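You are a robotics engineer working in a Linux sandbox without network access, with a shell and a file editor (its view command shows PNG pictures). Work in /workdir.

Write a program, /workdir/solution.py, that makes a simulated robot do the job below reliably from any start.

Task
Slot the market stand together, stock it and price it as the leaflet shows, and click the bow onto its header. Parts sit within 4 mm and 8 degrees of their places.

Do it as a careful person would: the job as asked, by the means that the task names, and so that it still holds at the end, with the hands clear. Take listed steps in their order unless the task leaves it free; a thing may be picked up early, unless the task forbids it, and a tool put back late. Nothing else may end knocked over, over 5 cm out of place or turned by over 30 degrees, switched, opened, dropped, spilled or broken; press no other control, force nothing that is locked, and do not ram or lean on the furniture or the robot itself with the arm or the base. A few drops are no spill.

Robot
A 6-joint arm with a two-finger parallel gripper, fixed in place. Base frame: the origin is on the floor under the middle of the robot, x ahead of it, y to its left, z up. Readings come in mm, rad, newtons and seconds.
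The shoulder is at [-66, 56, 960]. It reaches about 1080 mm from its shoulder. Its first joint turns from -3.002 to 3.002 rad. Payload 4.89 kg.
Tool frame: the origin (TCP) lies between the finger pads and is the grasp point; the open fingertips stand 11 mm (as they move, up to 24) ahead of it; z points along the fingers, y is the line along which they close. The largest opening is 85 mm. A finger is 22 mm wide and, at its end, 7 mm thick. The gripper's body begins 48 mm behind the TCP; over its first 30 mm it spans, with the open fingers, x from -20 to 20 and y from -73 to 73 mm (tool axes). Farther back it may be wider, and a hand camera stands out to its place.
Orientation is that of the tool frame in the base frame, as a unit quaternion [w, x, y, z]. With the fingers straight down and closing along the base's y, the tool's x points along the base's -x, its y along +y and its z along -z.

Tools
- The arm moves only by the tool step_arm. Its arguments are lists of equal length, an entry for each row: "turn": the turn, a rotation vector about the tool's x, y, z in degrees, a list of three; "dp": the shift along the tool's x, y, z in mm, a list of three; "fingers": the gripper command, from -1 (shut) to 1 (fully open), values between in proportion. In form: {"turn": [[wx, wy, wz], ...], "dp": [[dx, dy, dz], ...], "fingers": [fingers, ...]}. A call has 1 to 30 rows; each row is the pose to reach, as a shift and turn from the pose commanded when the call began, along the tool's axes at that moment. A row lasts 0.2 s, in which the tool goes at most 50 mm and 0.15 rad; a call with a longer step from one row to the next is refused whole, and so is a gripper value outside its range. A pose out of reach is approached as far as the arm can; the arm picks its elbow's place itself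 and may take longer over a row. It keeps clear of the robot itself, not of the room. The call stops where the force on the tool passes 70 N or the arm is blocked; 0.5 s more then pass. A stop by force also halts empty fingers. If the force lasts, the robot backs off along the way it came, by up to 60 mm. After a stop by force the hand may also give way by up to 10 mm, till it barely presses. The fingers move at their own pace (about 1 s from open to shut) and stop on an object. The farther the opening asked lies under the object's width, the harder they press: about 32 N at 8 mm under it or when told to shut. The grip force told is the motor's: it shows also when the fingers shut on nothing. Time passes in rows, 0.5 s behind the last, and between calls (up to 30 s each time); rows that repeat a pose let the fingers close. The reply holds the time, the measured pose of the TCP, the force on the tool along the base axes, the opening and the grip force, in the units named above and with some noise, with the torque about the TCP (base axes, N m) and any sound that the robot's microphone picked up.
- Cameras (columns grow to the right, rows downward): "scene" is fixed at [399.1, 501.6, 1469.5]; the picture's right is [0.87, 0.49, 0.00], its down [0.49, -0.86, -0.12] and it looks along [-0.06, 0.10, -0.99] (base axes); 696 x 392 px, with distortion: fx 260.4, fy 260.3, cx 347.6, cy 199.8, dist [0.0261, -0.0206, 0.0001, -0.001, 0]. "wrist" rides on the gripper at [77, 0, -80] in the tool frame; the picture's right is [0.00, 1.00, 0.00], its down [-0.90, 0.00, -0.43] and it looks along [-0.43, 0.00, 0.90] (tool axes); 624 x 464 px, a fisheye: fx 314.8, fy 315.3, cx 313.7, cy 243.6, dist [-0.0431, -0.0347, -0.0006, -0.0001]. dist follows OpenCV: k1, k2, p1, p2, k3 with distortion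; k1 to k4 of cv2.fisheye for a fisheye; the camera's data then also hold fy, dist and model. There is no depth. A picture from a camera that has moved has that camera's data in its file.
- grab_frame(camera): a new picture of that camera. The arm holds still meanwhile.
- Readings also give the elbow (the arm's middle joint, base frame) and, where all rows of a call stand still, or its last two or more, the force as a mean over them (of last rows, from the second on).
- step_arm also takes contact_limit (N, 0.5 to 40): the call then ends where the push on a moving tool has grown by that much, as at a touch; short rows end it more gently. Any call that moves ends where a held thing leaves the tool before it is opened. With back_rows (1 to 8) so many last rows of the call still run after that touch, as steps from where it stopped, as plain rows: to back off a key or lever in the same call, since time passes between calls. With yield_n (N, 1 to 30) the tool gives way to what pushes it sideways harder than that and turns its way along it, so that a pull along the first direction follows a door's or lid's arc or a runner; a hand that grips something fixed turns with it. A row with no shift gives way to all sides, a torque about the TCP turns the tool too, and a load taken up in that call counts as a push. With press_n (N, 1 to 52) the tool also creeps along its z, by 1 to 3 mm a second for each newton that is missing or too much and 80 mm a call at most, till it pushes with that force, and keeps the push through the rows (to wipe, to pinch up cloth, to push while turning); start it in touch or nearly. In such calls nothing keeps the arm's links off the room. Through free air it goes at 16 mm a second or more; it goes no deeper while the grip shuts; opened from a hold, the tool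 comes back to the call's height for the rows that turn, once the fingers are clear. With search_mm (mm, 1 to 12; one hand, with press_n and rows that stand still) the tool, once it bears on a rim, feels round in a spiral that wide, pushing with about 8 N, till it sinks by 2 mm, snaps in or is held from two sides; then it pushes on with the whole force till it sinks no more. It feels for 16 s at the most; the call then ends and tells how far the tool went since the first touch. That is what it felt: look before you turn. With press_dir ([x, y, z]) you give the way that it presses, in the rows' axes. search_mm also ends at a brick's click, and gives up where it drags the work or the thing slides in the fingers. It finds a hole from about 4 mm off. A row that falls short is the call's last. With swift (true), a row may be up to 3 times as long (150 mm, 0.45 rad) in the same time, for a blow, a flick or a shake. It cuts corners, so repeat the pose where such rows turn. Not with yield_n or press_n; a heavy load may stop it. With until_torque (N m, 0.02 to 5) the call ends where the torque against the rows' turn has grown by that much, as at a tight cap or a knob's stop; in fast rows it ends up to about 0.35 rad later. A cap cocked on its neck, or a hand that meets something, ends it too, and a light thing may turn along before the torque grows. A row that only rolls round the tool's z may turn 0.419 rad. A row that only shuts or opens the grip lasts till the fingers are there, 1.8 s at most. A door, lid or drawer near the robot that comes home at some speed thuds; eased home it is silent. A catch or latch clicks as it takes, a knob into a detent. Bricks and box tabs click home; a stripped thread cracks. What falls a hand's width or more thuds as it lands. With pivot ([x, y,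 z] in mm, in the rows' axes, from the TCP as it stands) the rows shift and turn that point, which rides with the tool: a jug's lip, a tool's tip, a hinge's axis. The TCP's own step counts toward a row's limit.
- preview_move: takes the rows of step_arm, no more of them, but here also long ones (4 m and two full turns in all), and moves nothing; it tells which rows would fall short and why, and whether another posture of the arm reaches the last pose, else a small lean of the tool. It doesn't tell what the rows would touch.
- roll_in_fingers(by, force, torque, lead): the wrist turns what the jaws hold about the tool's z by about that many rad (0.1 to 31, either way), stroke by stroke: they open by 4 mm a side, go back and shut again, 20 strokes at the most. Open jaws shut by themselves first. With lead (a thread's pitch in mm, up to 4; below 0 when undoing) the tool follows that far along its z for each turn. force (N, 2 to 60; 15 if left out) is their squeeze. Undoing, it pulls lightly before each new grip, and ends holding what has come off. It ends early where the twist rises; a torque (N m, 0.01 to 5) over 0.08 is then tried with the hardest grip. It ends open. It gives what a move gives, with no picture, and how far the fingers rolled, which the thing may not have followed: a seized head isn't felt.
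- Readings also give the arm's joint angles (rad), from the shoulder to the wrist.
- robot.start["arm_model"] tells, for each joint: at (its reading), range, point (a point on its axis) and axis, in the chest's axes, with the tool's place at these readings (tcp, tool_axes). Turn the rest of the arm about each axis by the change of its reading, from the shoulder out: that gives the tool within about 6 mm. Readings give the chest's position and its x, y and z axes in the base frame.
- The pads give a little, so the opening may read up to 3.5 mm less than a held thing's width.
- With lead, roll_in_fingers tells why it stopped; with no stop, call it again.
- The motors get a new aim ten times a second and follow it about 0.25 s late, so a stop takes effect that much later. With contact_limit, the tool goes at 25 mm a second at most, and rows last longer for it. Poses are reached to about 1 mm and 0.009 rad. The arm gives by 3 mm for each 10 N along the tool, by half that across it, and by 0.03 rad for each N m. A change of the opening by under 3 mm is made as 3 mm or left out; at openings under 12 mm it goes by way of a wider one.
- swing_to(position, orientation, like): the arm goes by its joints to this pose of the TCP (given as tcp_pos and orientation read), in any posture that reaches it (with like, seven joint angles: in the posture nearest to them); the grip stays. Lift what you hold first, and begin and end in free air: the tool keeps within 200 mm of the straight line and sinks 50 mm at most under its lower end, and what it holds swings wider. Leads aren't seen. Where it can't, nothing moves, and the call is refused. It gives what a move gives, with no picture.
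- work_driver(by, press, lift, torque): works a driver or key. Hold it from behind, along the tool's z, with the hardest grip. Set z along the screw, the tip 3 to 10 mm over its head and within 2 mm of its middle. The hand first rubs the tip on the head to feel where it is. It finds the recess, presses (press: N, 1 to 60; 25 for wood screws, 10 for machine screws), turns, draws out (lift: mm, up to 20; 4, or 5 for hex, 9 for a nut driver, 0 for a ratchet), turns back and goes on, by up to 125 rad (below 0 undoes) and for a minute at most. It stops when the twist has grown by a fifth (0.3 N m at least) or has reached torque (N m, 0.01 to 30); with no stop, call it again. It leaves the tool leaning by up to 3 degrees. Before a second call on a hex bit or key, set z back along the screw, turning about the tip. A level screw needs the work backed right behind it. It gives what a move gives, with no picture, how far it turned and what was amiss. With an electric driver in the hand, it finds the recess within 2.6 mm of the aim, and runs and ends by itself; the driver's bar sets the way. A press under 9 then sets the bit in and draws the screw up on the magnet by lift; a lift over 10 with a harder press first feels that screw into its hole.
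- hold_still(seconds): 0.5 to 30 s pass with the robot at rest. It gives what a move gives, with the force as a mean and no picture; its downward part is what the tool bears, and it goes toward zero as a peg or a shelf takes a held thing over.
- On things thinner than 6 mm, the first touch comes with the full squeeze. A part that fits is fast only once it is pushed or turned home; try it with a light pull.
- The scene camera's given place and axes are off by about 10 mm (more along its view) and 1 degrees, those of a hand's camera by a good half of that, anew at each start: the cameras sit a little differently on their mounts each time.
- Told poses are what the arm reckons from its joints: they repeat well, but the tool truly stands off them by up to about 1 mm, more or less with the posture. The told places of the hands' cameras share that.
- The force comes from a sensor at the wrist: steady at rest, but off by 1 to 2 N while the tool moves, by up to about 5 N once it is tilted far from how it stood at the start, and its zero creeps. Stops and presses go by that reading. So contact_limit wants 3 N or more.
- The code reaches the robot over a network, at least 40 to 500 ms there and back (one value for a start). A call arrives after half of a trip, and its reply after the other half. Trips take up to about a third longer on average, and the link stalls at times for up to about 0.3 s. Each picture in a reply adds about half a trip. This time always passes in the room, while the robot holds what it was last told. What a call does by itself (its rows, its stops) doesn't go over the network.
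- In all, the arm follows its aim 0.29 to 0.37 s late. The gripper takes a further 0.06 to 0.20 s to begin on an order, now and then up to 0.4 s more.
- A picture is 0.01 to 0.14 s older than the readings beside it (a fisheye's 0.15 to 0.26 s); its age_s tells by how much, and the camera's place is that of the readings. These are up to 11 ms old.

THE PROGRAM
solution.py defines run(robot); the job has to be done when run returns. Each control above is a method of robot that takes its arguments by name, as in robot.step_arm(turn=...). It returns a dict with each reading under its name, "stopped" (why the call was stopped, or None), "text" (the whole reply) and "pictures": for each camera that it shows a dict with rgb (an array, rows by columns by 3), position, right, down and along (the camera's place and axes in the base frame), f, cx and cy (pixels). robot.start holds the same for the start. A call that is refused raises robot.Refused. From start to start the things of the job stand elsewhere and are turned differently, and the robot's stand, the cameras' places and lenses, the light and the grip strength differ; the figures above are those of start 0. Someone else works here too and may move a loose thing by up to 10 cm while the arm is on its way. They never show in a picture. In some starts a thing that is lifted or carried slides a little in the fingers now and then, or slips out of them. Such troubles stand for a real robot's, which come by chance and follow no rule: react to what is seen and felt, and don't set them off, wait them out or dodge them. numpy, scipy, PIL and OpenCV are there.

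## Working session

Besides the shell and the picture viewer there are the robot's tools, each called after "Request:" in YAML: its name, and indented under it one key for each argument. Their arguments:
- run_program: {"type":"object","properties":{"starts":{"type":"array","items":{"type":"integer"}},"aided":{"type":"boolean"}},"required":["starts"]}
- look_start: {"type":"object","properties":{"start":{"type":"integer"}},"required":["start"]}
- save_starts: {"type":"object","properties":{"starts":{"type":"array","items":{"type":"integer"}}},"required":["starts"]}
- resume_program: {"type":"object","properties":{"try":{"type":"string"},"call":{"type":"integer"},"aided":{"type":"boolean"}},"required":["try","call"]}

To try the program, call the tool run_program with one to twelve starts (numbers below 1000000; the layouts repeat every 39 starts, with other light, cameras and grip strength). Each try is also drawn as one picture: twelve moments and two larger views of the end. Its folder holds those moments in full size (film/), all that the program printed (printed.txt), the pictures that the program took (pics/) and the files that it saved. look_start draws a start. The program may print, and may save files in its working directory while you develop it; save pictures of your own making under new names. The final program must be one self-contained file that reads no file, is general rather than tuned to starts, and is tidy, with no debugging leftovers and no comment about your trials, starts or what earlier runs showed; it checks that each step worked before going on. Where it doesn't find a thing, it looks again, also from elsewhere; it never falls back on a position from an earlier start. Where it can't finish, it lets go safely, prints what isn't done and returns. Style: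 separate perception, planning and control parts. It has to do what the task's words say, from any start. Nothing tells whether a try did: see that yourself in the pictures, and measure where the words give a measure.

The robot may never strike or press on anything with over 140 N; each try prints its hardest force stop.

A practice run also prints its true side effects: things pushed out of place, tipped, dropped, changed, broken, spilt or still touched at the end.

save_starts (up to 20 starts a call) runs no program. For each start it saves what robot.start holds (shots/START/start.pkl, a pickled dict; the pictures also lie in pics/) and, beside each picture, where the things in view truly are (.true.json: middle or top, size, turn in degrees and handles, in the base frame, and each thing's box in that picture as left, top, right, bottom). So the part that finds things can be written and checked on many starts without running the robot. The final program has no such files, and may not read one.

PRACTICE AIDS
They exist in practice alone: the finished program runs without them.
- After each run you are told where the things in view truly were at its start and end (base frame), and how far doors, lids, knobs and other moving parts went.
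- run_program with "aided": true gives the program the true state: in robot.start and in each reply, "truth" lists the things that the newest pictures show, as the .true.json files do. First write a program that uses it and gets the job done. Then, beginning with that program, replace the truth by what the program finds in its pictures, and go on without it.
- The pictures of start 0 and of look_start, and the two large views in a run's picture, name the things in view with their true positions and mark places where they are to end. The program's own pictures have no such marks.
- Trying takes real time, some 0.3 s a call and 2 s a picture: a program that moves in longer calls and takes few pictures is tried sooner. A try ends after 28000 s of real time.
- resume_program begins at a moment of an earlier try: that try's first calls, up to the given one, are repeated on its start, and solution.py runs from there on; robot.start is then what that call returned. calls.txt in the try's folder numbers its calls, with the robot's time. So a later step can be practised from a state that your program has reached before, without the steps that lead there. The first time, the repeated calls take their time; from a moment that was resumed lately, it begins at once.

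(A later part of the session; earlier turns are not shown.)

```bash
cd /workdir && cat src/p3.py
```

```text
# ======================================================================================
# Perception
# ======================================================================================


COLOURS = {"yellow": (0.42, 1.3, 0.17, 0.7), "orange": (0.66, 1.5, -0.17, 0.13),    # ranges of warmth and tint
           "pink": (0.1, 1.0, -1.1, -0.16), "purple": (-0.5, 0.22, -0.8, -0.22),
           "blue": (-1.1, -0.14, -0.18, 0.09), "green": (-0.2, 0.44, 0.18, 0.9), "teal": (-0.7, 0.02, 0.1, 0.4)}


def likeness(rgb, colour):
    """How well white-balanced pixels match a colour, from 0 to 1.

    Shade and light bounced off the wood change a pixel's warmth but hardly its green or magenta tint.
    Where the red is near its limit, a pixel is warmer than it reads.
    """
    level = np.abs(rgb).mean(-1)
    warmth = np.maximum(rgb @ (0.883, -0.035, -0.848) / (level + 25), (rgb[..., 0] - 165) / 250)
    tint = rgb @ (-0.469, 1.0, -0.531) / (level + 6)
    cold, warm, magenta, green = COLOURS[colour]
    inside = np.minimum(np.minimum(warmth - cold, warm - warmth), np.minimum(tint - magenta, green - tint))
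    return np.clip(inside / 0.12 + 0.5, 0, 1)


class Thing:
    """Something with a shape, and where it was last seen (None if nowhere); it is astray once it has left there."""

    def __init__(self, name, shape, colour=None, pose=None):
        self.name, self.shape, self.colour, self.pose, self.astray = name, shape, colour, pose, False

    @property
    def middle(self):
        return apply(self.pose, self.shape.middle)

    @property
    def play(self):
        return np.array(PLAY[self.shape] if lean_of(self.pose) < 4 else LYING_PLAY, float)

    @property
    def pivot(self):
        """An upright frame at the thing's middle."""
        return shift(self.middle) @ turn(Z, yaw_of(self.pose))


def tip_depth(opening):
    """How far the fingertips stand ahead of the TCP."""
    return math.sqrt(57.1 ** 2 - (opening / 2 - 5.2) ** 2) - 32.7


def finger_boxes(opening):
    """The two fingers in the tool frame: pad, rib, and the chains of boxes that stand for their links."""
    tip, half = tip_depth(opening), opening / 2
    one = [box(-11, 11, half, half + 7.5, tip - 38, tip), box(-7, 7, half, half + 14, tip - 40, tip - 6)]
    for wide, start, end in ((19.5, (half + 7.5, tip - 44.5), (12.7, -77)),
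                             (14, (half + 7.5, tip - 44.5), (half + 25.5, tip - 51)),
                             (14, (half + 25.5, tip - 51), (56 + 0.25 * min(half, 28), -64 - 0.55 * half))):
        one += [box(-wide, wide, y - 6.5, y + 6.5, z - 6.5, z + 8.5)
                for y, z in np.linspace(start, end, 2 + int(math.dist(start, end) / 10))]
    return np.array([[b[0], min(side * b[1], side * b[4]), b[2], b[3], max(side * b[1], side * b[4]), b[5], 0]
                     for b in one for side in (1, -1)])


class Camera:
    """What has been learnt about the wrist camera: its mounting error and its colour cast."""

    def __init__(self):
        self.mount, self.white = np.eye(4), np.ones(3, np.float32)


class Picture:
    def __init__(self, data, camera, hand, opening):
        self.camera, self.hand = camera, hand
        self.fingers = np.vstack([finger_boxes(opening), box(-20, 20, -40, 40, -90, -48)]) + box(-2, 2, -2, 2, -2, 2)
        u, _, v = np.linalg.svd(np.column_stack([data["right"], data["down"], data["along"]]))
        self.told = pose_of(u @ v, data["position"])
        self.focal, self.centre = np.array([data["f"], data["fy"]]), np.array([data["cx"], data["cy"]])
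        self.lens = np.r_[data["dist"][3::-1], 1]
        self.image = cv2.GaussianBlur(data["rgb"].astype(np.float32), (0, 0), 0.6)

    @property
    def pose(self):
        return self.told @ self.camera.mount

    def pixels(self, local):
        """Where points given in the camera's frame show in the picture."""
        out = np.maximum(np.hypot(local[..., 0], local[..., 1]), 1e-9)
        off_axis = np.minimum(np.arctan2(out, local[..., 2]), 1.3)
        scale = off_axis * np.polyval(self.lens, off_axis ** 2) / out
        return local[..., :2] * scale[..., None] * self.focal + self.centre

    def project(self, points):
        return self.pixels(apply(inv(self.pose), points))

    def rays(self, pixels):
        flat = (np.asarray(pixels, float) - self.centre) / self.focal
        off_axis = bent = np.linalg.norm(flat, axis=-1, keepdims=True)
        for _ in range(12):
            off_axis = np.minimum(bent / np.polyval(self.lens, off_axis ** 2), 1.3)
        return np.concatenate([unit(flat) * np.sin(off_axis), np.cos(off_axis)], -1) @ self.pose[:3, :3].T

    def framed(self, pixels):
        return (((pixels > 4) & (pixels < np.array(self.image.shape[1::-1]) - 5)).all(-1)
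                & (np.linalg.norm(pixels - self.centre, axis=-1) < 0.93 * self.focal[0]))

    def colours(self, pixels):
        pixels = np.asarray(pixels, np.float32)
        return cv2.remap(self.image, pixels[..., 0], pixels[..., 1], cv2.INTER_CUBIC, borderMode=cv2.BORDER_REPLICATE)

    def shows(self, points, things):
        """Which points are in the picture and hidden by neither the hand nor one of the things."""
        seen, eye = self.framed(self.project(points)), self.pose[:3, 3]
        screens = [(t.pose, t.shape.solids) for t in things if t.pose is not None]
        for pose, solids in screens + [(self.hand, self.fingers)]:
            into = inv(pose)
            seen[seen] = ~blocked(apply(into, eye), apply(into, points[seen]), solids)
        return seen


class Edges:
    """The colour edges that a picture has near a thing's outline, and how they tie to its pose."""

    PEAKS = 4

    def __init__(self, picture, thing, things, reach, pivot):
        to_camera = inv(picture.pose) @ thing.pose
        samples = thing.shape.outline(inv(to_camera)[:3, 3])
        samples = samples[picture.shows(apply(thing.pose, samples[:, :3]), things)]
        local = apply(to_camera, samples[:, :3])
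        pixels = picture.pixels(local)
        slope = np.stack([(picture.pixels(local + 0.01 * axis) - pixels) / 0.01 for axis in (X, Y, Z)], -1)
        tangent = np.einsum("nij,nj->ni", slope, samples[:, 3:6] @ to_camera[:3, :3].T)
        tangent = unit(tangent)
        normal = tangent[:, ::-1] * (1, -1)
        by_camera = np.einsum("ni,nij->nj", normal, slope)
        to_pivot = inv(pivot) @ picture.pose
        by_pivot = by_camera @ to_pivot[:3, :3].T
        self.by_pose = np.hstack([by_pivot, np.radians(np.cross(apply(to_pivot, local), by_pivot))])
        self.by_mount = -np.hstack([by_camera, np.radians(np.cross(local, by_camera))])
        self.samples, self.pixels, self.normal = samples, pixels, normal
        self.offsets = self.weights = np.zeros((len(samples), self.PEAKS))
        if len(samples):
            darker = np.sign((by_camera @ to_camera[:3, :3] * samples[:, 6:]).sum(1))
            self.measure(picture, pixels, tangent, normal, darker, thing, reach)

    def measure(self, picture, pixels, tangent, normal, darker, thing, reach):
        steps = np.arange(-2 * int(reach) - 6, 2 * int(reach) + 7) / 2
        scan = pixels[:, None] + steps[:, None] * normal[:, None]
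        profile = sum(picture.colours(scan + side * tangent[:, None]) for side in (-1, 0, 1)) / 3
        light = (np.abs(profile) / 255) ** 2.2
        strength = np.linalg.norm(light[:, 2:] - light[:, :-2], axis=2)
        before, at, after = strength[:, 1:-3], strength[:, 2:-2], strength[:, 3:-1]
        change = (profile[:, 4:-2] - profile[:, 2:-4]) / (profile[:, 3:-3].mean(2, keepdims=True) + 30)
        contrast = (change ** 2).sum(2)
        weight = contrast / (contrast + 0.045 ** 2) * (at > before) * (at >= after)
        weight *= change.sum(2) * darker[:, None] <= 0
        if thing.colour:
            own = likeness(profile / picture.camera.white, thing.colour)
            own[self.samples[:, 2] > thing.shape.cap + 1] = 1
            weight *= 0.3 + 0.7 * np.maximum(own[:, :-6], own[:, 6:])
        place = steps[3:-3] + 0.25 * (after - before) / np.maximum(2 * at - before - after, 1e-9)
        best = np.argsort(-weight / (1 + (steps[3:-3] / reach) ** 2), 1)[:, :self.PEAKS]
        self.offsets = np.clip(np.take_along_axis(place, best, 1), -2 * reach, 2 * reach)
        self.weights = np.take_along_axis(weight, best, 1)


def agree(slopes, offsets, weights, pull, guesses, widths):
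    """Robust least squares from several guesses at once: the best step and each sample's support.

    The unknowns are scaled so that their prior has unit spread; pull is where that prior lies.
    """
    steps, slopes = np.asarray(guesses, np.float32), slopes.astype(np.float32)
    offsets, weights = offsets.astype(np.float32), weights.astype(np.float32)
    squares = (slopes[:, :, None] * slopes[:, None]).reshape(len(slopes), -1)
    size = slopes.shape[1]
    for width in widths:
        misses = offsets - (steps @ slopes.T)[..., None]
        support = weights * np.exp(-0.5 * (misses / width) ** 2)
        pick = support.argmax(2)[..., None]
        miss, support = (np.take_along_axis(a, pick, 2)[..., 0] for a in (misses, support))
        score = support.sum(1) - 0.5 * ((steps - pull) ** 2).sum(1)
        trust = support / max(width, 0.9) ** 2
        stiffness = (trust @ squares).reshape(-1, size, size) + np.eye(size)
        force = (trust * miss) @ slopes + pull - steps
        steps = steps + np.linalg.solve(stiffness, force[..., None])[..., 0].astype(np.float32)
    return steps[score.argmax()].astype(float), support[score.argmax()]


def fit(group, pictures, things, spread, pivot=None):
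    """Moves a rigid group of things onto the edges in the pictures; returns the share of its outline found.

    spread holds the expected error of the pose: three shifts and three turns about the pivot.
    The edges of one picture err together, so they count as only a few samples against that.
    """
    pivot = group[0].pivot if pivot is None else pivot
    spread, pull, support = np.array(spread, float), np.zeros(6), np.zeros(1)
    random, shape = np.random.default_rng(0), group[0].shape
    nearest = min(np.linalg.norm(group[0].middle - picture.pose[:3, 3]) for picture in pictures)
    stray = max(spread[:3].max(), math.radians(spread[3:].max()) * (shape.high - shape.middle).max())
    reach = np.clip(2.5 * stray * pictures[0].focal[0] / nearest, 4, 24)
    for count, scale, far, worth, widths in ((60, 1.2, reach, 50, (3, 2, 1.5, 1, 1)),
                                             (20, 0.6, reach, 40, (2, 1.5, 1, 1)), (0, 0, 3, 12, (1, 0.7, 0.7, 0.7))):
        edges = [Edges(picture, thing, things, far, pivot) for picture in pictures for thing in group]
        slopes, offsets, weights = (np.vstack([getattr(e, key) for e in edges])
                                    for key in ("by_pose", "offsets", "weights"))
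        if len(slopes) < 12:
            return 0.0
        guesses = np.vstack([np.zeros(6), scale * random.standard_normal((count, 6)) * (spread > 0)])
        share = min(1, worth * len(pictures) / len(slopes))
        step, support = agree(slopes * spread, offsets, share * weights, pull, guesses, widths)
        for thing in group:
            thing.pose = pivot @ twist(step * spread) @ inv(pivot) @ thing.pose
        pivot, pull = pivot @ twist(step * spread), pull - step
    return float(support.mean() / share)


def calibrate(camera, pictures, marks, things):
    """Finds the camera's mounting error together with the poses of flat things seen in all pictures."""
    spread = np.r_[[6, 6, 9, 0.7, 0.7, 0.7], np.tile([4, 4, 0, 0, 0, 1], len(marks))]
    random = np.random.default_rng(0)
    for count, reach, widths in ((60, 20, (8, 5, 4, 3, 2, 1.5)), (20, 10, (4, 3, 2, 1.5)), (0, 4, (1.5, 1, 0.7)),
                                 (0, 3, (0.7, 0.7, 0.7))):
        slopes, offsets, weights = [], [], []
        for picture, (k, mark) in itertools.product(pictures, enumerate(marks, 1)):
            edges = Edges(picture, mark, things, reach, mark.pose)
            rows = np.zeros((len(edges.offsets), len(spread)))
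            rows[:, :6], rows[:, 6 * k:6 * k + 6] = edges.by_mount, edges.by_pose
            slopes.append(rows * spread)
            offsets.append(edges.offsets)
            weights.append(edges.weights)
        guesses = np.vstack([0 * spread, reach / 20 * random.standard_normal((count, len(spread)))])
        step, support = agree(np.vstack(slopes), np.vstack(offsets), np.vstack(weights), 0, guesses, widths)
        step = (step * spread).reshape(-1, 6)
        camera.mount = camera.mount @ twist(step[0])
        for mark, own in zip(marks, step[1:]):
            mark.pose = mark.pose @ twist(own)
    return float(support.mean())


def balance_white(camera, pictures, shelves, things):
    """Takes the camera's colour cast from the white shelves, where they are not overexposed."""
    spots = np.vstack([apply(shelf.pose, [(x, y, 14.5) for x in (-101, -52, 0, 52, 101) for y in (-21, 21)])
                       for shelf in shelves])
    seen = np.vstack([picture.colours(picture.project(spots)[None])[0][picture.shows(spots, things)]
                      for picture in pictures])
    white = np.median(seen[seen.max(1) <= max(235, np.percentile(seen.max(1), 10))], 0)
    camera.white = white / white.mean()


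def plane_grid(frame, cells, cell):
    """The points of a square grid in the frame's level plane."""
    ticks = (np.arange(cells) - cells // 2) * cell
    return apply(frame, np.stack(np.meshgrid(ticks, ticks, [0]), -1)[:, :, 0])


def in_view(picture, grid, things):
    coarse = grid[2::4, 2::4]
    seen = picture.shows(coarse.reshape(-1, 3), things).reshape(coarse.shape[:2])
    return cv2.resize(cv2.erode(seen.astype(np.float32), np.ones((2, 2))), grid.shape[1::-1])


def edge_field(image):
    """Each pixel's edge as a complex number: its strength, up to 1, and twice the direction across it."""
    image = np.log(image.clip(0) + 20)
    doubled = ((np.gradient(image, axis=1) + 1j * np.gradient(image, axis=0)) ** 2).sum(2)
    return doubled / (np.abs(doubled) + 0.01)


def find_outline(shape, pictures, frame, yaws, count, things=()):
    """The best places, apart from each other, for a flat shape whose top lies in the frame's plane."""
    cells, cell = 512, 3.0
    grid, field, views = plane_grid(frame, cells, cell), 0, 0.5
    for picture in pictures:
        seen = in_view(picture, grid, things)
        field, views = field + seen * edge_field(picture.colours(picture.project(grid))), views + seen
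    spectrum = np.fft.fft2(ndimage.gaussian_filter(field / views, 0.8))
    top = np.median(shape.edges[:, 2])
    edges = shape.edges[(np.abs(shape.edges[:, 5]) < 0.1) & (np.abs(shape.edges[:, 2] - top) < 7)]
    scores = []
    for yaw in yaws:
        spots, tangents = apply(turn(Z, yaw), edges[:, :3]), apply(turn(Z, yaw), edges[:, 3:6])
        template = np.zeros((cells, cells), complex)
        np.add.at(template, tuple(np.round(spots[:, 1::-1] / cell).astype(int).T), -(tangents @ (1, 1j, 0)) ** 2)
< truncated lines 283-406 >
...g, self.pictures, self.things = thing, pictures, things
        self.others = [other for other in things if other is not thing]
        self.maps = [evidence(picture, thing.colour, self.others) for picture in pictures if thing.colour]
        self.merit, self.support, self.pose = 0, 0.0, thing.pose

    def attempt(self, poses, spread=None, favour=1.0):
        thing = self.thing
        for thing.pose in poses:
            support = fit([thing], self.pictures, self.things, thing.play if spread is None else spread)
            if self.maps:
                explained = sum(image[silhouette(picture, thing.pose, thing.shape.hulls)].sum()
                                for picture, image in zip(self.pictures, self.maps))
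            else:
                spots = apply(thing.pose, thing.shape.spots)
                explained = max(picture.shows(spots, self.others).mean() for picture in self.pictures) > 0.6
            merit = favour * support * max(explained, 0) ** 0.7
            if merit > self.merit:
                self.merit, self.support, self.pose = merit, support, thing.pose
        thing.pose = self.pose

    def hop(self):
        """Tries all sorts of slants near the best pose so far."""
        random, shape = np.random.default_rng(0), self.thing.shape
        for tip in (12, 9, 6, 4):
            steps = jolts(shape, random.standard_normal((10, 6)) * (3, 3, 3, tip, tip, tip))
            flips = np.array([turn(Z, 180 * (shape is BOW and k % 2)) for k in range(10)])
            self.attempt(self.pose @ flips @ steps, FALLEN_PLAY)


class Scene:
    """What is known of the things on the table."""

    def __init__(self):
        self.camera = Camera()
        self.base, self.tray, self.leaflet = Thing("base", BASE), Thing("tray", TRAY), Thing("leaflet", LEAFLET)
        self.places = leaflet_places(self.base)
        self.parts = [Thing(place.name, place.shape, place.colour) for place in self.places]
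        self.things = [self.base, self.tray, self.leaflet] + self.parts

    @property
    def stand(self):
        return [self.base] + [place.part for place in self.places if place.part]

    def loose(self, *shapes):
        """The parts that are not yet in the stand, of these shapes and in their order."""
        return [part for shape in shapes for part in self.parts if part.shape is shape and part not in self.stand]

    def racks(self, shape):
        """The tray's places for this shape that no other part takes up."""
        poses = [self.tray.pose @ rack for rack in RACKS.get(shape, ())]
        return [pose for pose in poses
                if all(part.pose is None or distance(part.pose, pose) > 12 for part in self.parts)]

    def sockets(self, shape):
        """The free places in the stand that a shape fits into."""
        return [place.pose for place in self.places
                if (place.shape is shape or place.shape.walls and shape.walls) and place.part is None
                and all(support.part for support in place.supports)]

    def find_base_and_tray(self, pictures, frame):
        """Sets both, with what the tray's racks may hold and a leaflet close behind; returns whether they show."""
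        yaws = range(-45, 46, 2)
        [(score, base)] = find_outline(BASE, pictures, frame @ shift(0, 0, 18), yaws, 1)
        trays = [found for found in find_outline(TRAY, pictures, frame @ shift(0, 0, 16), yaws, 3)
                 if distance(found[1], base) > 250]
        note('base/tray', score, [t[0] for t in trays])  #DEV
        if score < 0.28 or not trays or trays[0][0] < 0.2:
            return False
        self.base.pose, self.tray.pose = base, at_height(trays[0][1], TABLE)
        self.leaflet.pose = base @ shift(-215, 125, 0)
        for part in self.loose(SIDE, STRIP, HEADER):
            part.pose = None
            part.pose = self.racks(part.shape)[0]
        return True

    def find_leaflet(self, pictures):
        """Places the leaflet, which the arm must keep clear of; unless it shows, it is taken to be close."""
        trials = [(0.4, self.leaflet.pose)]
        for back, yaw in itertools.product((125, 150, 175), (0, -4, 4)):
            self.leaflet.pose = self.base.pose @ turn(Z, yaw) @ shift(-215, back, 0)
            trials.append((fit([self.leaflet], pictures, self.things, (12, 10, 0, 0, 0, 2)), self.leaflet.pose))
        support, self.leaflet.pose = max(trials, key=lambda trial: trial[0])
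        note('leaflet', support, show(self.leaflet.pose, self.base.pose), self.camera.white)  #DEV

    def shelf_guesses(self, pictures):
        """Where the pictures suggest a level shelf, at the heights of the shelves' rails, the base and the table."""
        yaws = [yaw + flip for yaw in range(-44, 45, 2) for flip in (0, 180)]
        return [pose for height in (30, 14)
                for _, pose in find_outline(SHELF, pictures, at_height(self.base.pose, TABLE + height), yaws, 5)]

    def find_shelves(self, pictures):
        """Looks for the shelves that have no pose yet."""
        lost = [part for part in self.loose(SHELF) if part.pose is None]
        for pose in self.shelf_guesses(pictures) if lost else ():
            if lost and all(t.pose is None or distance(t.pose, pose) > 40 for t in self.loose(SHELF)):
                lost[0].pose = pose
                if fit(lost[:1], pictures, self.things, (5, 5, 0, 0, 0, 2)) > 0.45:
                    lost.pop(0)
                else:
                    lost[0].pose = None

    def confirm(self, thing, pictures, scale=1.0):
        """Refines the pose of a thing at rest; if the pictures don't show it there, it is left as it was."""
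        before = thing.pose
        support = fit([thing], pictures, self.things, scale * thing.play)
        colour = coverage(thing, pictures, self.things) if thing.colour else None
        note('  confirm', thing.name, '%.2f' % support, colour and round(colour, 2), show(thing.pose, before))  #DEV
        if support > 0.25 and (colour is None or colour > (0.18 if support > 0.45 else 0.3)):
            return True
        thing.pose = before
        return False

    def find_in_racks(self, part, pictures):
        """Tries the free racks for a part, first those where most of its colour shows."""
        part.pose, trials = None, []
        for part.pose in self.racks(part.shape):
            trials.append((part.colour and coverage(part, pictures, self.things) or 0, part.pose))
        for _, part.pose in sorted(trials, key=lambda trial: -trial[0]):
            if self.confirm(part, pictures):
                return True
        part.pose = None
        return False

    def mistaken(self, hunt):
        """Whether what was found fits a missing good of the same colour better; if so, that is taken to be there."""
        part = hunt.thing
        for twin in self.loose(FIZZER, CANDLE, LOTION) if part.shape.walls else ():
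            if twin is not part and twin.colour == part.colour and twin.pose is None:
                rival = Hunt(twin, hunt.pictures, hunt.others)
                rival.attempt([part.pose])
                note('  twin', part.name, '%.2f' % hunt.support, twin.name, '%.2f' % rival.support)  #DEV
                if rival.support > max(hunt.support, 0.4):
                    return True
                twin.pose = None
        return False

    def search(self, part, pictures, terrain, centre, reach, last=None):
        """Looks for a part within reach of a centre, and at any slant if it fell from a pose; returns whether it shows."""
        shape, racked = part.shape, self.find_in_racks(part, pictures)
        if racked and last is None and shape is not BOW:
            return True
        hunt, guesses = Hunt(part, pictures, self.things), []
        hunt.attempt([part.pose] * racked + self.sockets(shape), favour=1.2)
        if hunt.maps and (shape is BOW or not racked):
            guesses = colour_guesses(shape, pictures, hunt.maps, terrain.ground(centre, reach))
            hunt.attempt([pose for pose in guesses if lean_of(pose) < 1], favour=1.2)
            hunt.attempt([pose for pose in guesses if lean_of(pose) > 1], FALLEN_PLAY)
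        elif shape is SHELF:
            guesses = self.shelf_guesses(pictures)
        if last is not None:
            hunt.attempt([last], FALLEN_PLAY)
            if not shape.small:
                rough = np.array([last, *guesses, *landings(shape, last, terrain)])
                hunt.attempt(edge_guesses(shape, pictures, hunt.maps, rough), (4, 4, 4, 5, 3, 2))
            elif 0 < hunt.support < 0.6:
                hunt.hop()
        if hunt.support and self.mistaken(hunt):
            return self.search(part, pictures, terrain, centre, reach, last)
        colour = hunt.support and part.colour and coverage(part, pictures, self.things) or 0
        note('  search', part.name, '%.2f %.2f' % (hunt.support, colour), hunt.support and show(part.pose, self.tray.pose))  #DEV
        if (hunt.support < 0.3 or colour < 0.35) if part.colour else hunt.support < 0.55:
            part.pose = None
        elif shape.walls and lean_of(part.pose) < 0.1:
            part.pose = pose_of(self.tray.pose[:3, :3], part.pose[:3, 3])
        elif shape in (STRIP, HEADER, CARD) and last is not None and part.pose[:3, 0] @ last[:3, 0] < 0:
            part.pose = part.pose @ turn(Z, 180)
        return part.pose is not None

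    def fit_in_hand(self, part, picture, opening):
        """Measures how a part has slid and swung between the pads; returns the share of its outline found.

        A pose far from the expected one has to fit clearly better to be believed, and boards don't slide upwards.
        """
        shape = clip_shape(17.6 * opening / 78) if part.shape is BOW else part.shape
        others, bite = [t for t in self.things if t is not part], picture.hand @ shift(0, 0, tip_depth(opening) - 9)
        swing, trials = 3 if part.shape.small else 0.7, []
        for slide, scale, doubt in ((0, 1, 0), (0, 3, 0.12), (8, 1.7, 0.18), (16, 1.7, 0.18)):
            if not slide or trials[0][0] < 0.42:
                seen = Thing(part.name, shape, part.colour, shift(-slide * Z) @ part.pose)
                spread = (1.5 * scale, 0.4, 2 * scale, 0.4, swing * scale, 0.4)
                support = fit([seen], [picture], others + [seen], spread, bite)
                risen = not shape.small and seen.middle[2] > part.middle[2] + 2.5
                trials.append((0 if risen else support, doubt, seen.pose))
        support, _, pose = max(trials, key=lambda trial: trial[0] - trial[1])
        note('  in hand %.2f' % support, show(inv(bite) @ pose @ inv(part.pose) @ bite), *['%.2f' % t[0] for t in trials])  #DEV
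        part.pose = pose if support > 0.25 else part.pose
        return support

    def audit(self, pictures, held=None):
        """Marks the goods whose colour is gone from where they stood; returns whether there are any."""
        for part in self.parts:
            if part.shape.walls and part.pose is not None and part is not held:
                colour = coverage(part, pictures, self.things)
                if colour is not None and colour < 0.2:
                    note('SET astray', part.name, colour)  #DEV
                    self.lose(part)
        return any(part.astray for part in self.parts)

    def lose(self, part):
        part.astray = True
        for place in self.places:
            place.part = None if place.part is part else place.part

    @property
    def tray_load(self):
        """The tray and the loose parts on it."""
        return [self.tray] + [part for part in self.loose(*PLAY) if part.pose is not None
                              and (np.abs(apply(inv(self.tray.pose), part.middle)[:2]) < TRAY.high[:2] + 5).all()]

    def before_tray(self, reach):
        """The loose parts on the table that the tray would sweep along if it were pulled so far."""
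        swept = np.array(box(TRAY.low[0] - 5, TRAY.high[0] + 5, TRAY.low[1] - reach, TRAY.low[1], -5, 20))
        return [part for part in self.loose(*PLAY) if part.pose is not None and part not in self.tray_load
                and inside(apply(inv(self.tray.pose) @ part.pose, part.shape.skin), swept[None]).any()]

    def follow(self, group, pictures, reach):
        """Follows the tray or the base, with what it holds, if it has clearly moved; returns whether it shows."""
        starts, trials = [thing.pose for thing in group], []

        def carry(pose):
            for thing, start in zip(group, starts):
                thing.pose = pose @ inv(starts[0]) @ start

        for x, y in ((0, 0), *itertools.product(range(-reach, reach + 1, 30), repeat=2)):
            if not trials or trials[0][0] < 0.42:
                carry(starts[0] @ shift(x, y, 0))
                spread = (12, 12, 0, 0, 0, 3) if trials else (2, 2, 0, 0, 0, 0.5)
                trials.append((fit(group[:1], pictures, self.things, spread) - 0.08 * bool(trials), group[0].pose))
        support, pose = max(trials, key=lambda trial: trial[0])
        note('  follow', group[0].name, '%.2f %.2f' % (trials[0][0], support), show(pose, starts[0]))  #DEV
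        carry(pose if support > 0.35 and (distance(pose, starts[0]) > 4 or angle(pose, starts[0]) > 2) else starts[0])
        return support > 0.35

    def track_stand(self, pictures, scale=1.0):
        """Refines the stand's pose; returns the share of its outline found."""
        return fit(self.stand, pictures, self.things, scale * np.array((1.5, 1.5, 0, 0, 0, 0.4)))

    def misfit(self, part, place, pictures):
        """How far a part is from its place, as a share of what can be put down to its play and to the measurement.

        None if the pictures don't show it near there.
        """
        small, hunt = part.shape.small, Hunt(part, pictures, self.things)
        if part.shape is CARD:
            hunt.attempt([place.pose @ turn(X, lean) for lean in (0, 8, -8)], (1.5, 0.6, 0.4, 5, 0.5, 2), favour=1.3)
            if hunt.support < 0.6:
                hunt.hop()
        else:
            hunt.attempt([part.pose], (2, 2, 2, 3, 3, 3) if small else (2, 2, 3, 2, 2, 1), favour=1.3)
        support = hunt.support
        colour = coverage(part, pictures, self.things) if part.colour else None
        note('  misfit', part.name, '%.2f' % support, colour and round(colour, 2), show(part.pose, place.pose))  #DEV
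        if support < 0.25 or (colour is not None and colour < (0.18 if support > 0.45 else 0.3)):
            return None
        off = inv(place.pose) @ part.pose
        turned = lean_of(off) if part.shape.walls else min(angle(off, turn(Z, yaw)) for yaw in (0, 180))
        shifted = np.linalg.norm(apply(off, part.shape.middle) - part.shape.middle)
        _, swayed, risen = np.abs(apply(off, part.shape.skin) - part.shape.skin).max(0)
        if small:
            return max(shifted / 5, turned / 10, swayed / 4.6 * (part.shape is CARD))
        return max(shifted / 3.4, turned / 7, risen / 4)
```

```bash
cd /workdir && cat dev/rec.py | cut -c1-200; sed -n 1,87p src/p1.py | grep -E "^def |^[A-Z]" ; sed -n '283,406p' src/p3.py
```

```text
# ---- development recorder ----
import pickle as _pickle, re as _re, base64 as _b64, os as _os
_LOG = open('log.txt', 'w')
def note(*a):
    print(*a, file=_LOG); _LOG.flush()
np.set_printoptions(suppress=True, precision=1, linewidth=200)
def show(T, ref=np.eye(4)):
    D = inv(ref) @ T; return '%s %s' % (D[:3, 3].round(1), rotation_between(np.eye(4), D).round(1))
class _Recorder:
    def __init__(s, robot):
        s.r = robot; s.start = robot.start; s.Refused = robot.Refused; s.last = robot.start; s.n = 0; s.k = globals().get('_CALL0', 0)
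        s.f = open('steps.txt', 'w'); s.truth = robot.start.get('truth'); s.hook = globals().get('_HOOK')
        s.dropped = set(); s.random = np.random.default_rng(int(abs(robot.start['pictures']['wrist']['position'][0]) * 1000))
    def step_arm(s, **kw):
        if s.hook: kw = s.hook(s, kw) or kw
        w, drop = s.worker, False
        if w and w.held and '_DROP' in globals() and _re.search(_DROP, w.held.name) and w.held.name not in s.dropped and len(kw['dp']) > 3 \
                and 'contact_limit' not in kw and 'press_n' not in kw and s.random.random() < len(kw['dp']) / 22 and len(s.dropped) < globals().get('_MAXDROP', 99):
            k = int(s.random.integers(1, len(kw['dp']))); s.dropped.add(w.held.name); drop = True
            kw = {key: (v + v[-1:] * 4)[:k + 4] for key, v in kw.items()}; kw['fingers'][k:] = [min(1, (w.arm.width + 25) / 42.5 - 1)] * 4
        s.last = r = s.r.step_arm(**kw); s.k += 1
        if drop: r = dict(r, stopped='the held thing left the tool'); note('INDUCED', w.held.name)
        print(s.k, r['time'], 'rows', len(kw['dp']), np.round(kw['dp'][-1], 1), np.round(kw['turn'][-1], 1), round(kw['fingers'][-1], 2),
              {k: v for k, v in kw.items() if k not in ('dp', 'turn', 'fingers', 'press_dir')} or '', '->', r['tcp_pos'], r['wrist_force'], r['moment'], r['grip_width'], r['finger_force'], (r['stopped
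        for l in r['text'].split('\n'):
            if not _re.match('hardest|stops so|time|tcp_pos|orient|wrist_force|moment|grip_w|finger_f|joint|elbow|chest|mean f', l) and 'changed by as much' not in l:
                note('!! call', s.k, r['time'], r['tcp_pos'], r['grip_width'], l[:200])
        return r
    def grab_frame(s, camera):
        r = s.r.grab_frame(camera=camera); s.k += 1
        w, x, y, z = s.last['orientation']; s.truth = r.get('truth')
        d = dict(r); d['pose'] = (np.array(s.last['tcp_pos']), Rotation.from_quat([x, y, z, w]).as_matrix(), s.last['grip_width'])
        if s.worker: d['state'] = _state(s.worker)
        _pickle.dump(d, open('p%03d.pkl' % s.n, 'wb')); note('   pic', s.n, 'call', s.k, 't', s.last['time']); s.n += 1
        return r
    worker = None
def _state(w):
    c = w.scene
    return dict(mount=c.camera.mount, white=c.camera.white, poses=[t.pose for t in c.things], opening=w.arm.opening, home=w.tray_home, astray=[t.astray for t in c.things],
                placed=[None if p.part is None else c.parts.index(p.part) for p in c.places],
                extra={k: v for k, v in vars(c).items() if k in globals().get('_KEEP', ('homes', 'clutter'))})
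def _restore(w, d):
    c = w.scene; c.camera.mount, c.camera.white, w.arm.opening = d['mount'], d['white'], d['opening']
    for t, p in zip(c.things, d['poses']): t.pose = p
    for p, k in zip(c.places, d['placed']): p.part = None if k is None else c.parts[k]
    w.tray_home = d.get('home', c.tray.pose)
    for t, a in zip(c.things, d.get('astray', ())): t.astray = a
_init, _fill, _survey = Worker.__init__, Worker.fill, Worker.survey
def _winit(w, robot):
    _init(w, robot); robot.worker = w
def _wfill(w, place):
    if not _re.search(globals().get('_ONLY', ''), place.name): return 'skipped'
    _pickle.dump(_state(w), open('s%04d.pkl' % w.robot.k, 'wb')); note('FILL', place.name, 'after call', w.robot.k)
    return _fill(w, place)
def _wsurvey(w, *a):
    if '_STATE' in globals(): _restore(w, _pickle.loads(_b64.b64decode(_STATE)))
    else: _survey(w, *a)
Worker.__init__, Worker.fill, Worker.survey = _winit, _wfill, _wsurvey
_review = Worker.review
def _wreview(w):
    if '_ONLY' not in globals(): note('final review'); _review(w)
Worker.review = _wreview
_run = run
def run(robot):
    import time, traceback
    t0 = time.process_time(); r = _Recorder(robot)
    try: _run(r)
    except Exception: note(traceback.format_exc()); print(traceback.format_exc()[-500:])
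    if r.worker: _pickle.dump(_state(r.worker), open('s%04d.pkl' % r.k, 'wb'))
    print('calls', r.k, 'pics', r.n, 'cpu', round(time.process_time() - t0), 'time', r.last['time'])
if '_ONLY' in globals():
    _build = Worker.build
    Worker.build = lambda w: {k: v for k, v in _build(w).items() if _re.search(_ONLY, k)}
Lengths are in mm and angles in degrees. A pose is a 4 x 4 matrix in the robot's base frame.
A part's own frame has its origin in the middle of its underside; once the part is in the
X, Y, Z = np.eye(3)
def unit(v):
def pose_of(axes, origin):
def shift(*offset):
def turn(axis, degrees):
def twist(step):
def apply(pose, points):
def apply_all(poses, points):
def rotation_between(a, b):
def distance(a, b):
def angle(a, b):
def blend(a, b, share):
def yaw_of(pose):
def lean_of(pose):
def at_height(pose, z):
        scores.append(np.fft.ifft2(spectrum * np.fft.fft2(template).conj()).real.astype(np.float32) / len(edges))
    scores, turns, found = np.max(scores, 0), np.argmax(scores, 0), []
    for _ in range(count):
        best = np.unravel_index(scores.argmax(), scores.shape)
        pose = pose_of(frame[:3, :3], grid[best] - top * Z) @ turn(Z, yaws[turns[best]])
        found.append((scores[best], pose))
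        scores[(np.abs(apply(inv(pose), grid)[..., :2]) < 0.85 * (shape.high - shape.low)[:2]).all(2)] = -1
    return found


def coverage(thing, pictures, things):
    """How much of the thing, where it should show, has its colour; None if it shows too little."""
    spots, others = apply(thing.pose, thing.shape.spots[thing.shape.coloured]), [t for t in things if t is not thing]
    seen = np.concatenate([likeness(picture.colours(picture.project(spots)[None])[0] / picture.camera.white,
                                    thing.colour)[picture.shows(spots, others)] for picture in pictures])
    return float(seen.mean()) if len(seen) > len(spots) / 3 else None


def silhouette(picture, pose, hulls):
    cover = np.zeros(picture.image.shape[:2], np.uint8)
    for hull in hulls:
        cv2.fillConvexPoly(cover, cv2.convexHull(picture.project(apply(pose, hull)).round().astype(np.int32)), 1)
    return cover > 0


def evidence(picture, colour, things):
    """A map of where the picture speaks for (above zero) or against a thing of this colour."""
    votes = likeness(picture.image / picture.camera.white, colour) - 0.3
    screens = [(t.pose, t.shape.hulls, t.colour == colour or t.shape is LEAFLET) for t in things
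               if t.pose is not None and t.shape not in (BASE, TRAY)]
    for pose, hulls, alike in screens + [(picture.hand, [surface_points(b, 20) for b in picture.fingers], False)]:
        cover = silhouette(picture, pose, hulls)
        votes[cover] = -0.1 if alike else votes[cover].clip(0)
    votes[~picture.framed(np.indices(votes.shape[::-1]).T)] = 0
    return cv2.GaussianBlur(votes.astype(np.float32), (0, 0), 1)


def rests(shape, step=12):
    """The ways in which a shape may stand or lie on a level surface, with its middle over the origin."""
    tips = (0,) if shape is SHELF else (0, 90) if shape.walls else (-90, 90)
    poses = [turn(Z, yaw) @ turn(Y if shape is SIDE else X, tip) @ shift(-shape.middle)
             for tip in tips for yaw in range(0, 1 if shape.walls and not tip else 360, step)]
    return np.array([shift(0, 0, -apply(pose, shape.skin)[:, 2].min()) @ pose for pose in poses])


def lookup(pictures, maps, points):
    """The sum of what the pictures' maps hold at these points."""
    pixels = [picture.project(points).round().astype(int) for picture in pictures]
    return sum(image[at[..., 1].clip(0, len(image) - 1), at[..., 0].clip(0, len(image.T) - 1)]
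               for image, at in zip(maps, pixels))


def distinct(shape, poses, scores, count, gap):
    """The best poses that differ from each other."""
    scores, chosen = scores.copy(), []
    for _ in range(count):
        chosen.append(poses[scores.argmax()])
        scores[np.abs(apply_all(poses - chosen[-1], shape.spots[:8])).max((1, 2)) < gap] = -np.inf
    return np.array(chosen)


def jolts(shape, spreads):
    """Motions in a shape's frame about its middle, each axis moving its ends by so much."""
    half = shape.high - shape.middle
    scale = np.r_[1, 1, 1, np.degrees(1 / np.hypot(np.roll(half, 1), np.roll(half, 2)))]
    return shift(shape.middle) @ twist(spreads * scale) @ shift(-shape.middle)


def climb(shape, poses, score, spreads):
    """Improves each of the poses by random steps of these spreads."""
    random = np.random.default_rng(0)
    for spread in spreads:
        trials = poses[:, None] @ jolts(shape, np.vstack([np.zeros(6), spread * random.standard_normal((11, 6))]))
        poses = trials[np.arange(len(poses)), score(trials).argmax(1)]
    return poses


def colour_guesses(shape, pictures, maps, ground):
    """The level poses, apart from each other, in which the shape lies best within the evidence for it."""
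    lift = (shape.high - shape.low).min() / 2
    ground = ground[np.argsort(-lookup(pictures, maps, ground[:, None] + np.outer((0.5, 1, 1.5), lift * Z)).sum(1))[:400]]
    poses = np.array([shift(spot) for spot in ground]) @ rests(shape)[:, None]
    scores = [lookup(pictures, maps, apply_all(some, shape.spots[:40])) @ np.where(shape.coloured[:40], 1, -1)
              for some in poses]
    return distinct(shape, np.vstack(poses), np.concatenate(scores), 10 if shape is BOW else 5, 22)


def landings(shape, last, terrain, count=4000):
    """Poses in which a shape that fell from a pose might come to rest on the terrain."""
    random = np.random.default_rng(0)
    attitudes = np.array([shift(-shape.middle), *rests(shape, 360)])
    poses = (shift(apply(last, shape.middle)) @ turn(Z, yaw_of(last))
             @ twist(random.standard_normal((count, 6)) * (45, 35, 0, 0, 0, 18)) @ random.choice(attitudes, count))

    def resting(trials):
        return raised(trials, terrain.lift(trials, shape.spots, 0))

    return resting(climb(shape, poses, lambda trials: -resting(trials)[..., 2, :] @ np.r_[shape.middle, 1],
                         np.outer((25, 15, 10, 6), (0, 0, 0, 1, 1, 1))))


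def edge_guesses(shape, pictures, maps, poses):
    """Climbs from many rough poses to the few in which the shape lies best on edges and within its colour."""
    samples = shape.edges[::1 + len(shape.edges) // 90]

    def votes(trials):
        total = lookup(pictures, maps, apply_all(trials, shape.spots[:30])).mean(-1) / 3 if maps else 0
        for picture, field in zip(pictures, fields):
            points = apply_all(trials, samples[:, :3])
            along = unit(picture.project(apply_all(trials, samples[:, :3] + samples[:, 3:6])) - picture.project(points))
            total -= ((along @ (1, -1j)) ** 2 * lookup([picture], [field], points)).real.mean(-1)
        return total

    for blur, count, gap, spreads in ((3, 250, 8, (8, 6, 5, 4, 3)), (1.5, 80, 6, (4, 3, 3, 2, 2, 1.5, 1.5, 1))):
        fields = [ndimage.gaussian_filter(edge_field(picture.image), blur) for picture in pictures]
        poses = climb(shape, distinct(shape, poses, votes(poses), count, gap), votes, spreads)
    return distinct(shape, poses, votes(poses), 10, 8)


class Hunt:
    """Tries poses for a thing and keeps the one that explains the pictures best, with the share of its outline found."""

    def __init__(self, thing, pictures, things):
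        self.thing, self.pictures, self.things = thing, pictures, things
```

```bash
cd /workdir && cat dev/mm.py dev/tv.py | cut -c1-220; for r in 5667 5747 5827; do grep -n -E "pic |SET|FILL" runs/045_start$r/log.txt | awk '/slipped/{c=0} {a[NR]=$0} /card it slipped/{s=NR} END{for(i=s;i<s+12;i++)print a[i]}' | cut -c1-80; echo; done; ls runs/045_start5827 | head -30 | tr '\n' ' '
```

```text
exec(open('/workdir/dev/tv.py').read())
# mm.py run:k ... : plain pictures (central part), side by side
ims=[]; S=float(os.environ.get('S',.62)); n=int(os.environ.get('C',5))
for a in sys.argv[1:]:
    run,k=a.split(':'); run=os.path.basename(glob.glob('runs/*'+run.replace('_','_start'))[-1]); r=pickle.load(open(pf(run,int(k)),'rb'))['pictures']['wrist']['rgb'][::-1,::-1,::-1][60:,70:554]
    im=cv2.resize(r,None,fx=S,fy=S,interpolation=cv2.INTER_AREA); cv2.putText(im,a[-8:],(5,18),0,.6,(255,0,0),2); ims.append(im)
while len(ims)%n and len(ims)>n: ims.append(0*ims[0])
cv2.imwrite('view/m.png',np.vstack([np.hstack(ims[i:i+n]) for i in range(0,len(ims),n)]))
import sys,pickle,glob,time,os
for f in sorted(glob.glob('/workdir/src/p[1-9].py')): exec(compile(open(f).read(),f,'exec'))
np.set_printoptions(suppress=True,precision=2,linewidth=200)
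U=np.array([1,-1,0])/2**.5; V=np.array([1,1,0])/2**.5
CAM_IN_HAND=pose_of(np.column_stack([[0,1,0],unit([-0.903,0,-0.4296]),unit([-0.4296,0,0.903])]),[77,0,-80.])
def loadp(f,cam,w=85):
    r=pickle.load(open(f,'rb')); d=r['pictures']['wrist']
    if 'pose' in r: hand=pose_of(r['pose'][1],r['pose'][0]); w=r['pose'][2]
    else: hand=pose_of(np.column_stack([d['right'],d['down'],d['along']]),d['position'])@inv(CAM_IN_HAND)
    p=Picture(d,cam,hand,w); p.truth=r.get('truth'); p.file=f; p.rgb=d['rgb']; return p
def draw(p,things,marks=None,s=2,skin=False):
    im=cv2.resize(np.clip(p.image[:,:,::-1]*1.15,0,255).astype(np.uint8),None,fx=s,fy=s,interpolation=cv2.INTER_CUBIC)
    for t in marks or things:
        if t.pose is None: continue
        e=Edges(p,t,things,3,t.pose)
        sup=(e.weights*np.exp(-.5*(e.offsets/.7)**2)).max(1) if len(e.offsets) else []
        for q,k in zip(e.pixels,sup): cv2.circle(im,tuple(((q+.5)*s*16-8).astype(int)),16,(0,255,0) if k>.4 else (0,0,255),-1,cv2.LINE_AA,4)
    return im[::-1,::-1]
def tpose(t,shape):
    return shift(t['centre'])@turn(Z,t['yaw'])@shift(-shape.middle)
def show(T,ref=np.eye(4)):
    D=inv(ref)@T; return '%s %s'%(D[:3,3].round(2),rotation_between(np.eye(4),D).round(2))
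def note(*a): print(*a)
def scene_at(f):
    r=pickle.load(open(f,'rb')); d=r.get('state',r); c=Scene(); c.camera.mount,c.camera.white=d['mount'],d['white']
    for t,p in zip(c.things,d['poses']): t.pose=p
    for p,k in zip(c.places,d['placed']): p.part=None if k is None else c.parts[k]
    vars(c).update(d.get('extra',{}))
    return c
def pf(run,k): return '/workdir/runs/%s/p%03d.pkl'%(run,k)
def truth_off(p,t):
    if not p.truth: return None
    b=min(p.truth,key=lambda q:np.linalg.norm(q['centre']-t.middle)); return (t.pose[:3,:3].T@(t.middle-b['centre'])).round(1)
395:SET green card it slipped out of the fingers
396:   pic 111 call 624 t 950.1
397:   pic 112 call 628 t 954.7
398:   pic 113 call 632 t 960.8
403:   pic 114 call 636 t 967.1
404:   pic 115 call 640 t 971.5
405:   pic 116 call 644 t 976.2
406:   pic 117 call 648 t 981.1
411:   pic 118 call 652 t 988.6
412:   pic 119 call 656 t 996.2
413:   pic 120 call 660 t 1000.7
424:   pic 121 call 664 t 1007.6

379:SET green card it slipped out of the fingers
380:   pic 106 call 601 t 1035.4
381:   pic 107 call 605 t 1041.1
382:   pic 108 call 609 t 1048.2
387:   pic 109 call 613 t 1055.6
388:   pic 110 call 617 t 1060.5
389:   pic 111 call 621 t 1066.2
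390:   pic 112 call 625 t 1072.2
395:   pic 113 call 629 t 1080.7
396:   pic 114 call 633 t 1089.3
397:   pic 115 call 637 t 1094.8
408:   pic 116 call 641 t 1103.1

376:SET yellow card it slipped out of the fingers
377:   pic 103 call 586 t 904.0
378:   pic 104 call 590 t 908.8
379:   pic 105 call 594 t 915.2
383:   pic 106 call 598 t 921.5
384:   pic 107 call 602 t 926.2
385:   pic 108 call 606 t 931.2
386:   pic 109 call 610 t 936.1
390:   pic 110 call 614 t 943.7
391:   pic 111 call 618 t 951.6
392:   pic 112 call 622 t 956.2
404:SET yellow card there is no way to take it

calls.txt film film.png log.txt p000.pkl p001.pkl p002.pkl p003.pkl p004.pkl p005.pkl p006.pkl p007.pkl p008.pkl p009.pkl p010.pkl p011.pkl p012.pkl p013.pkl p014.pkl p015.pkl p016.pkl p017.pkl p018.pkl p019.pkl p020.pkl p021.pkl p022.pkl p023.pkl p024.pkl p025.pkl 
```

```bash
cd /workdir && S=1.0 C=3 python dev/mm.py 045_5667:111 045_5747:106 045_5827:103 045_5667:115 045_5747:110 045_5827:107
```

```text
(no output)
```

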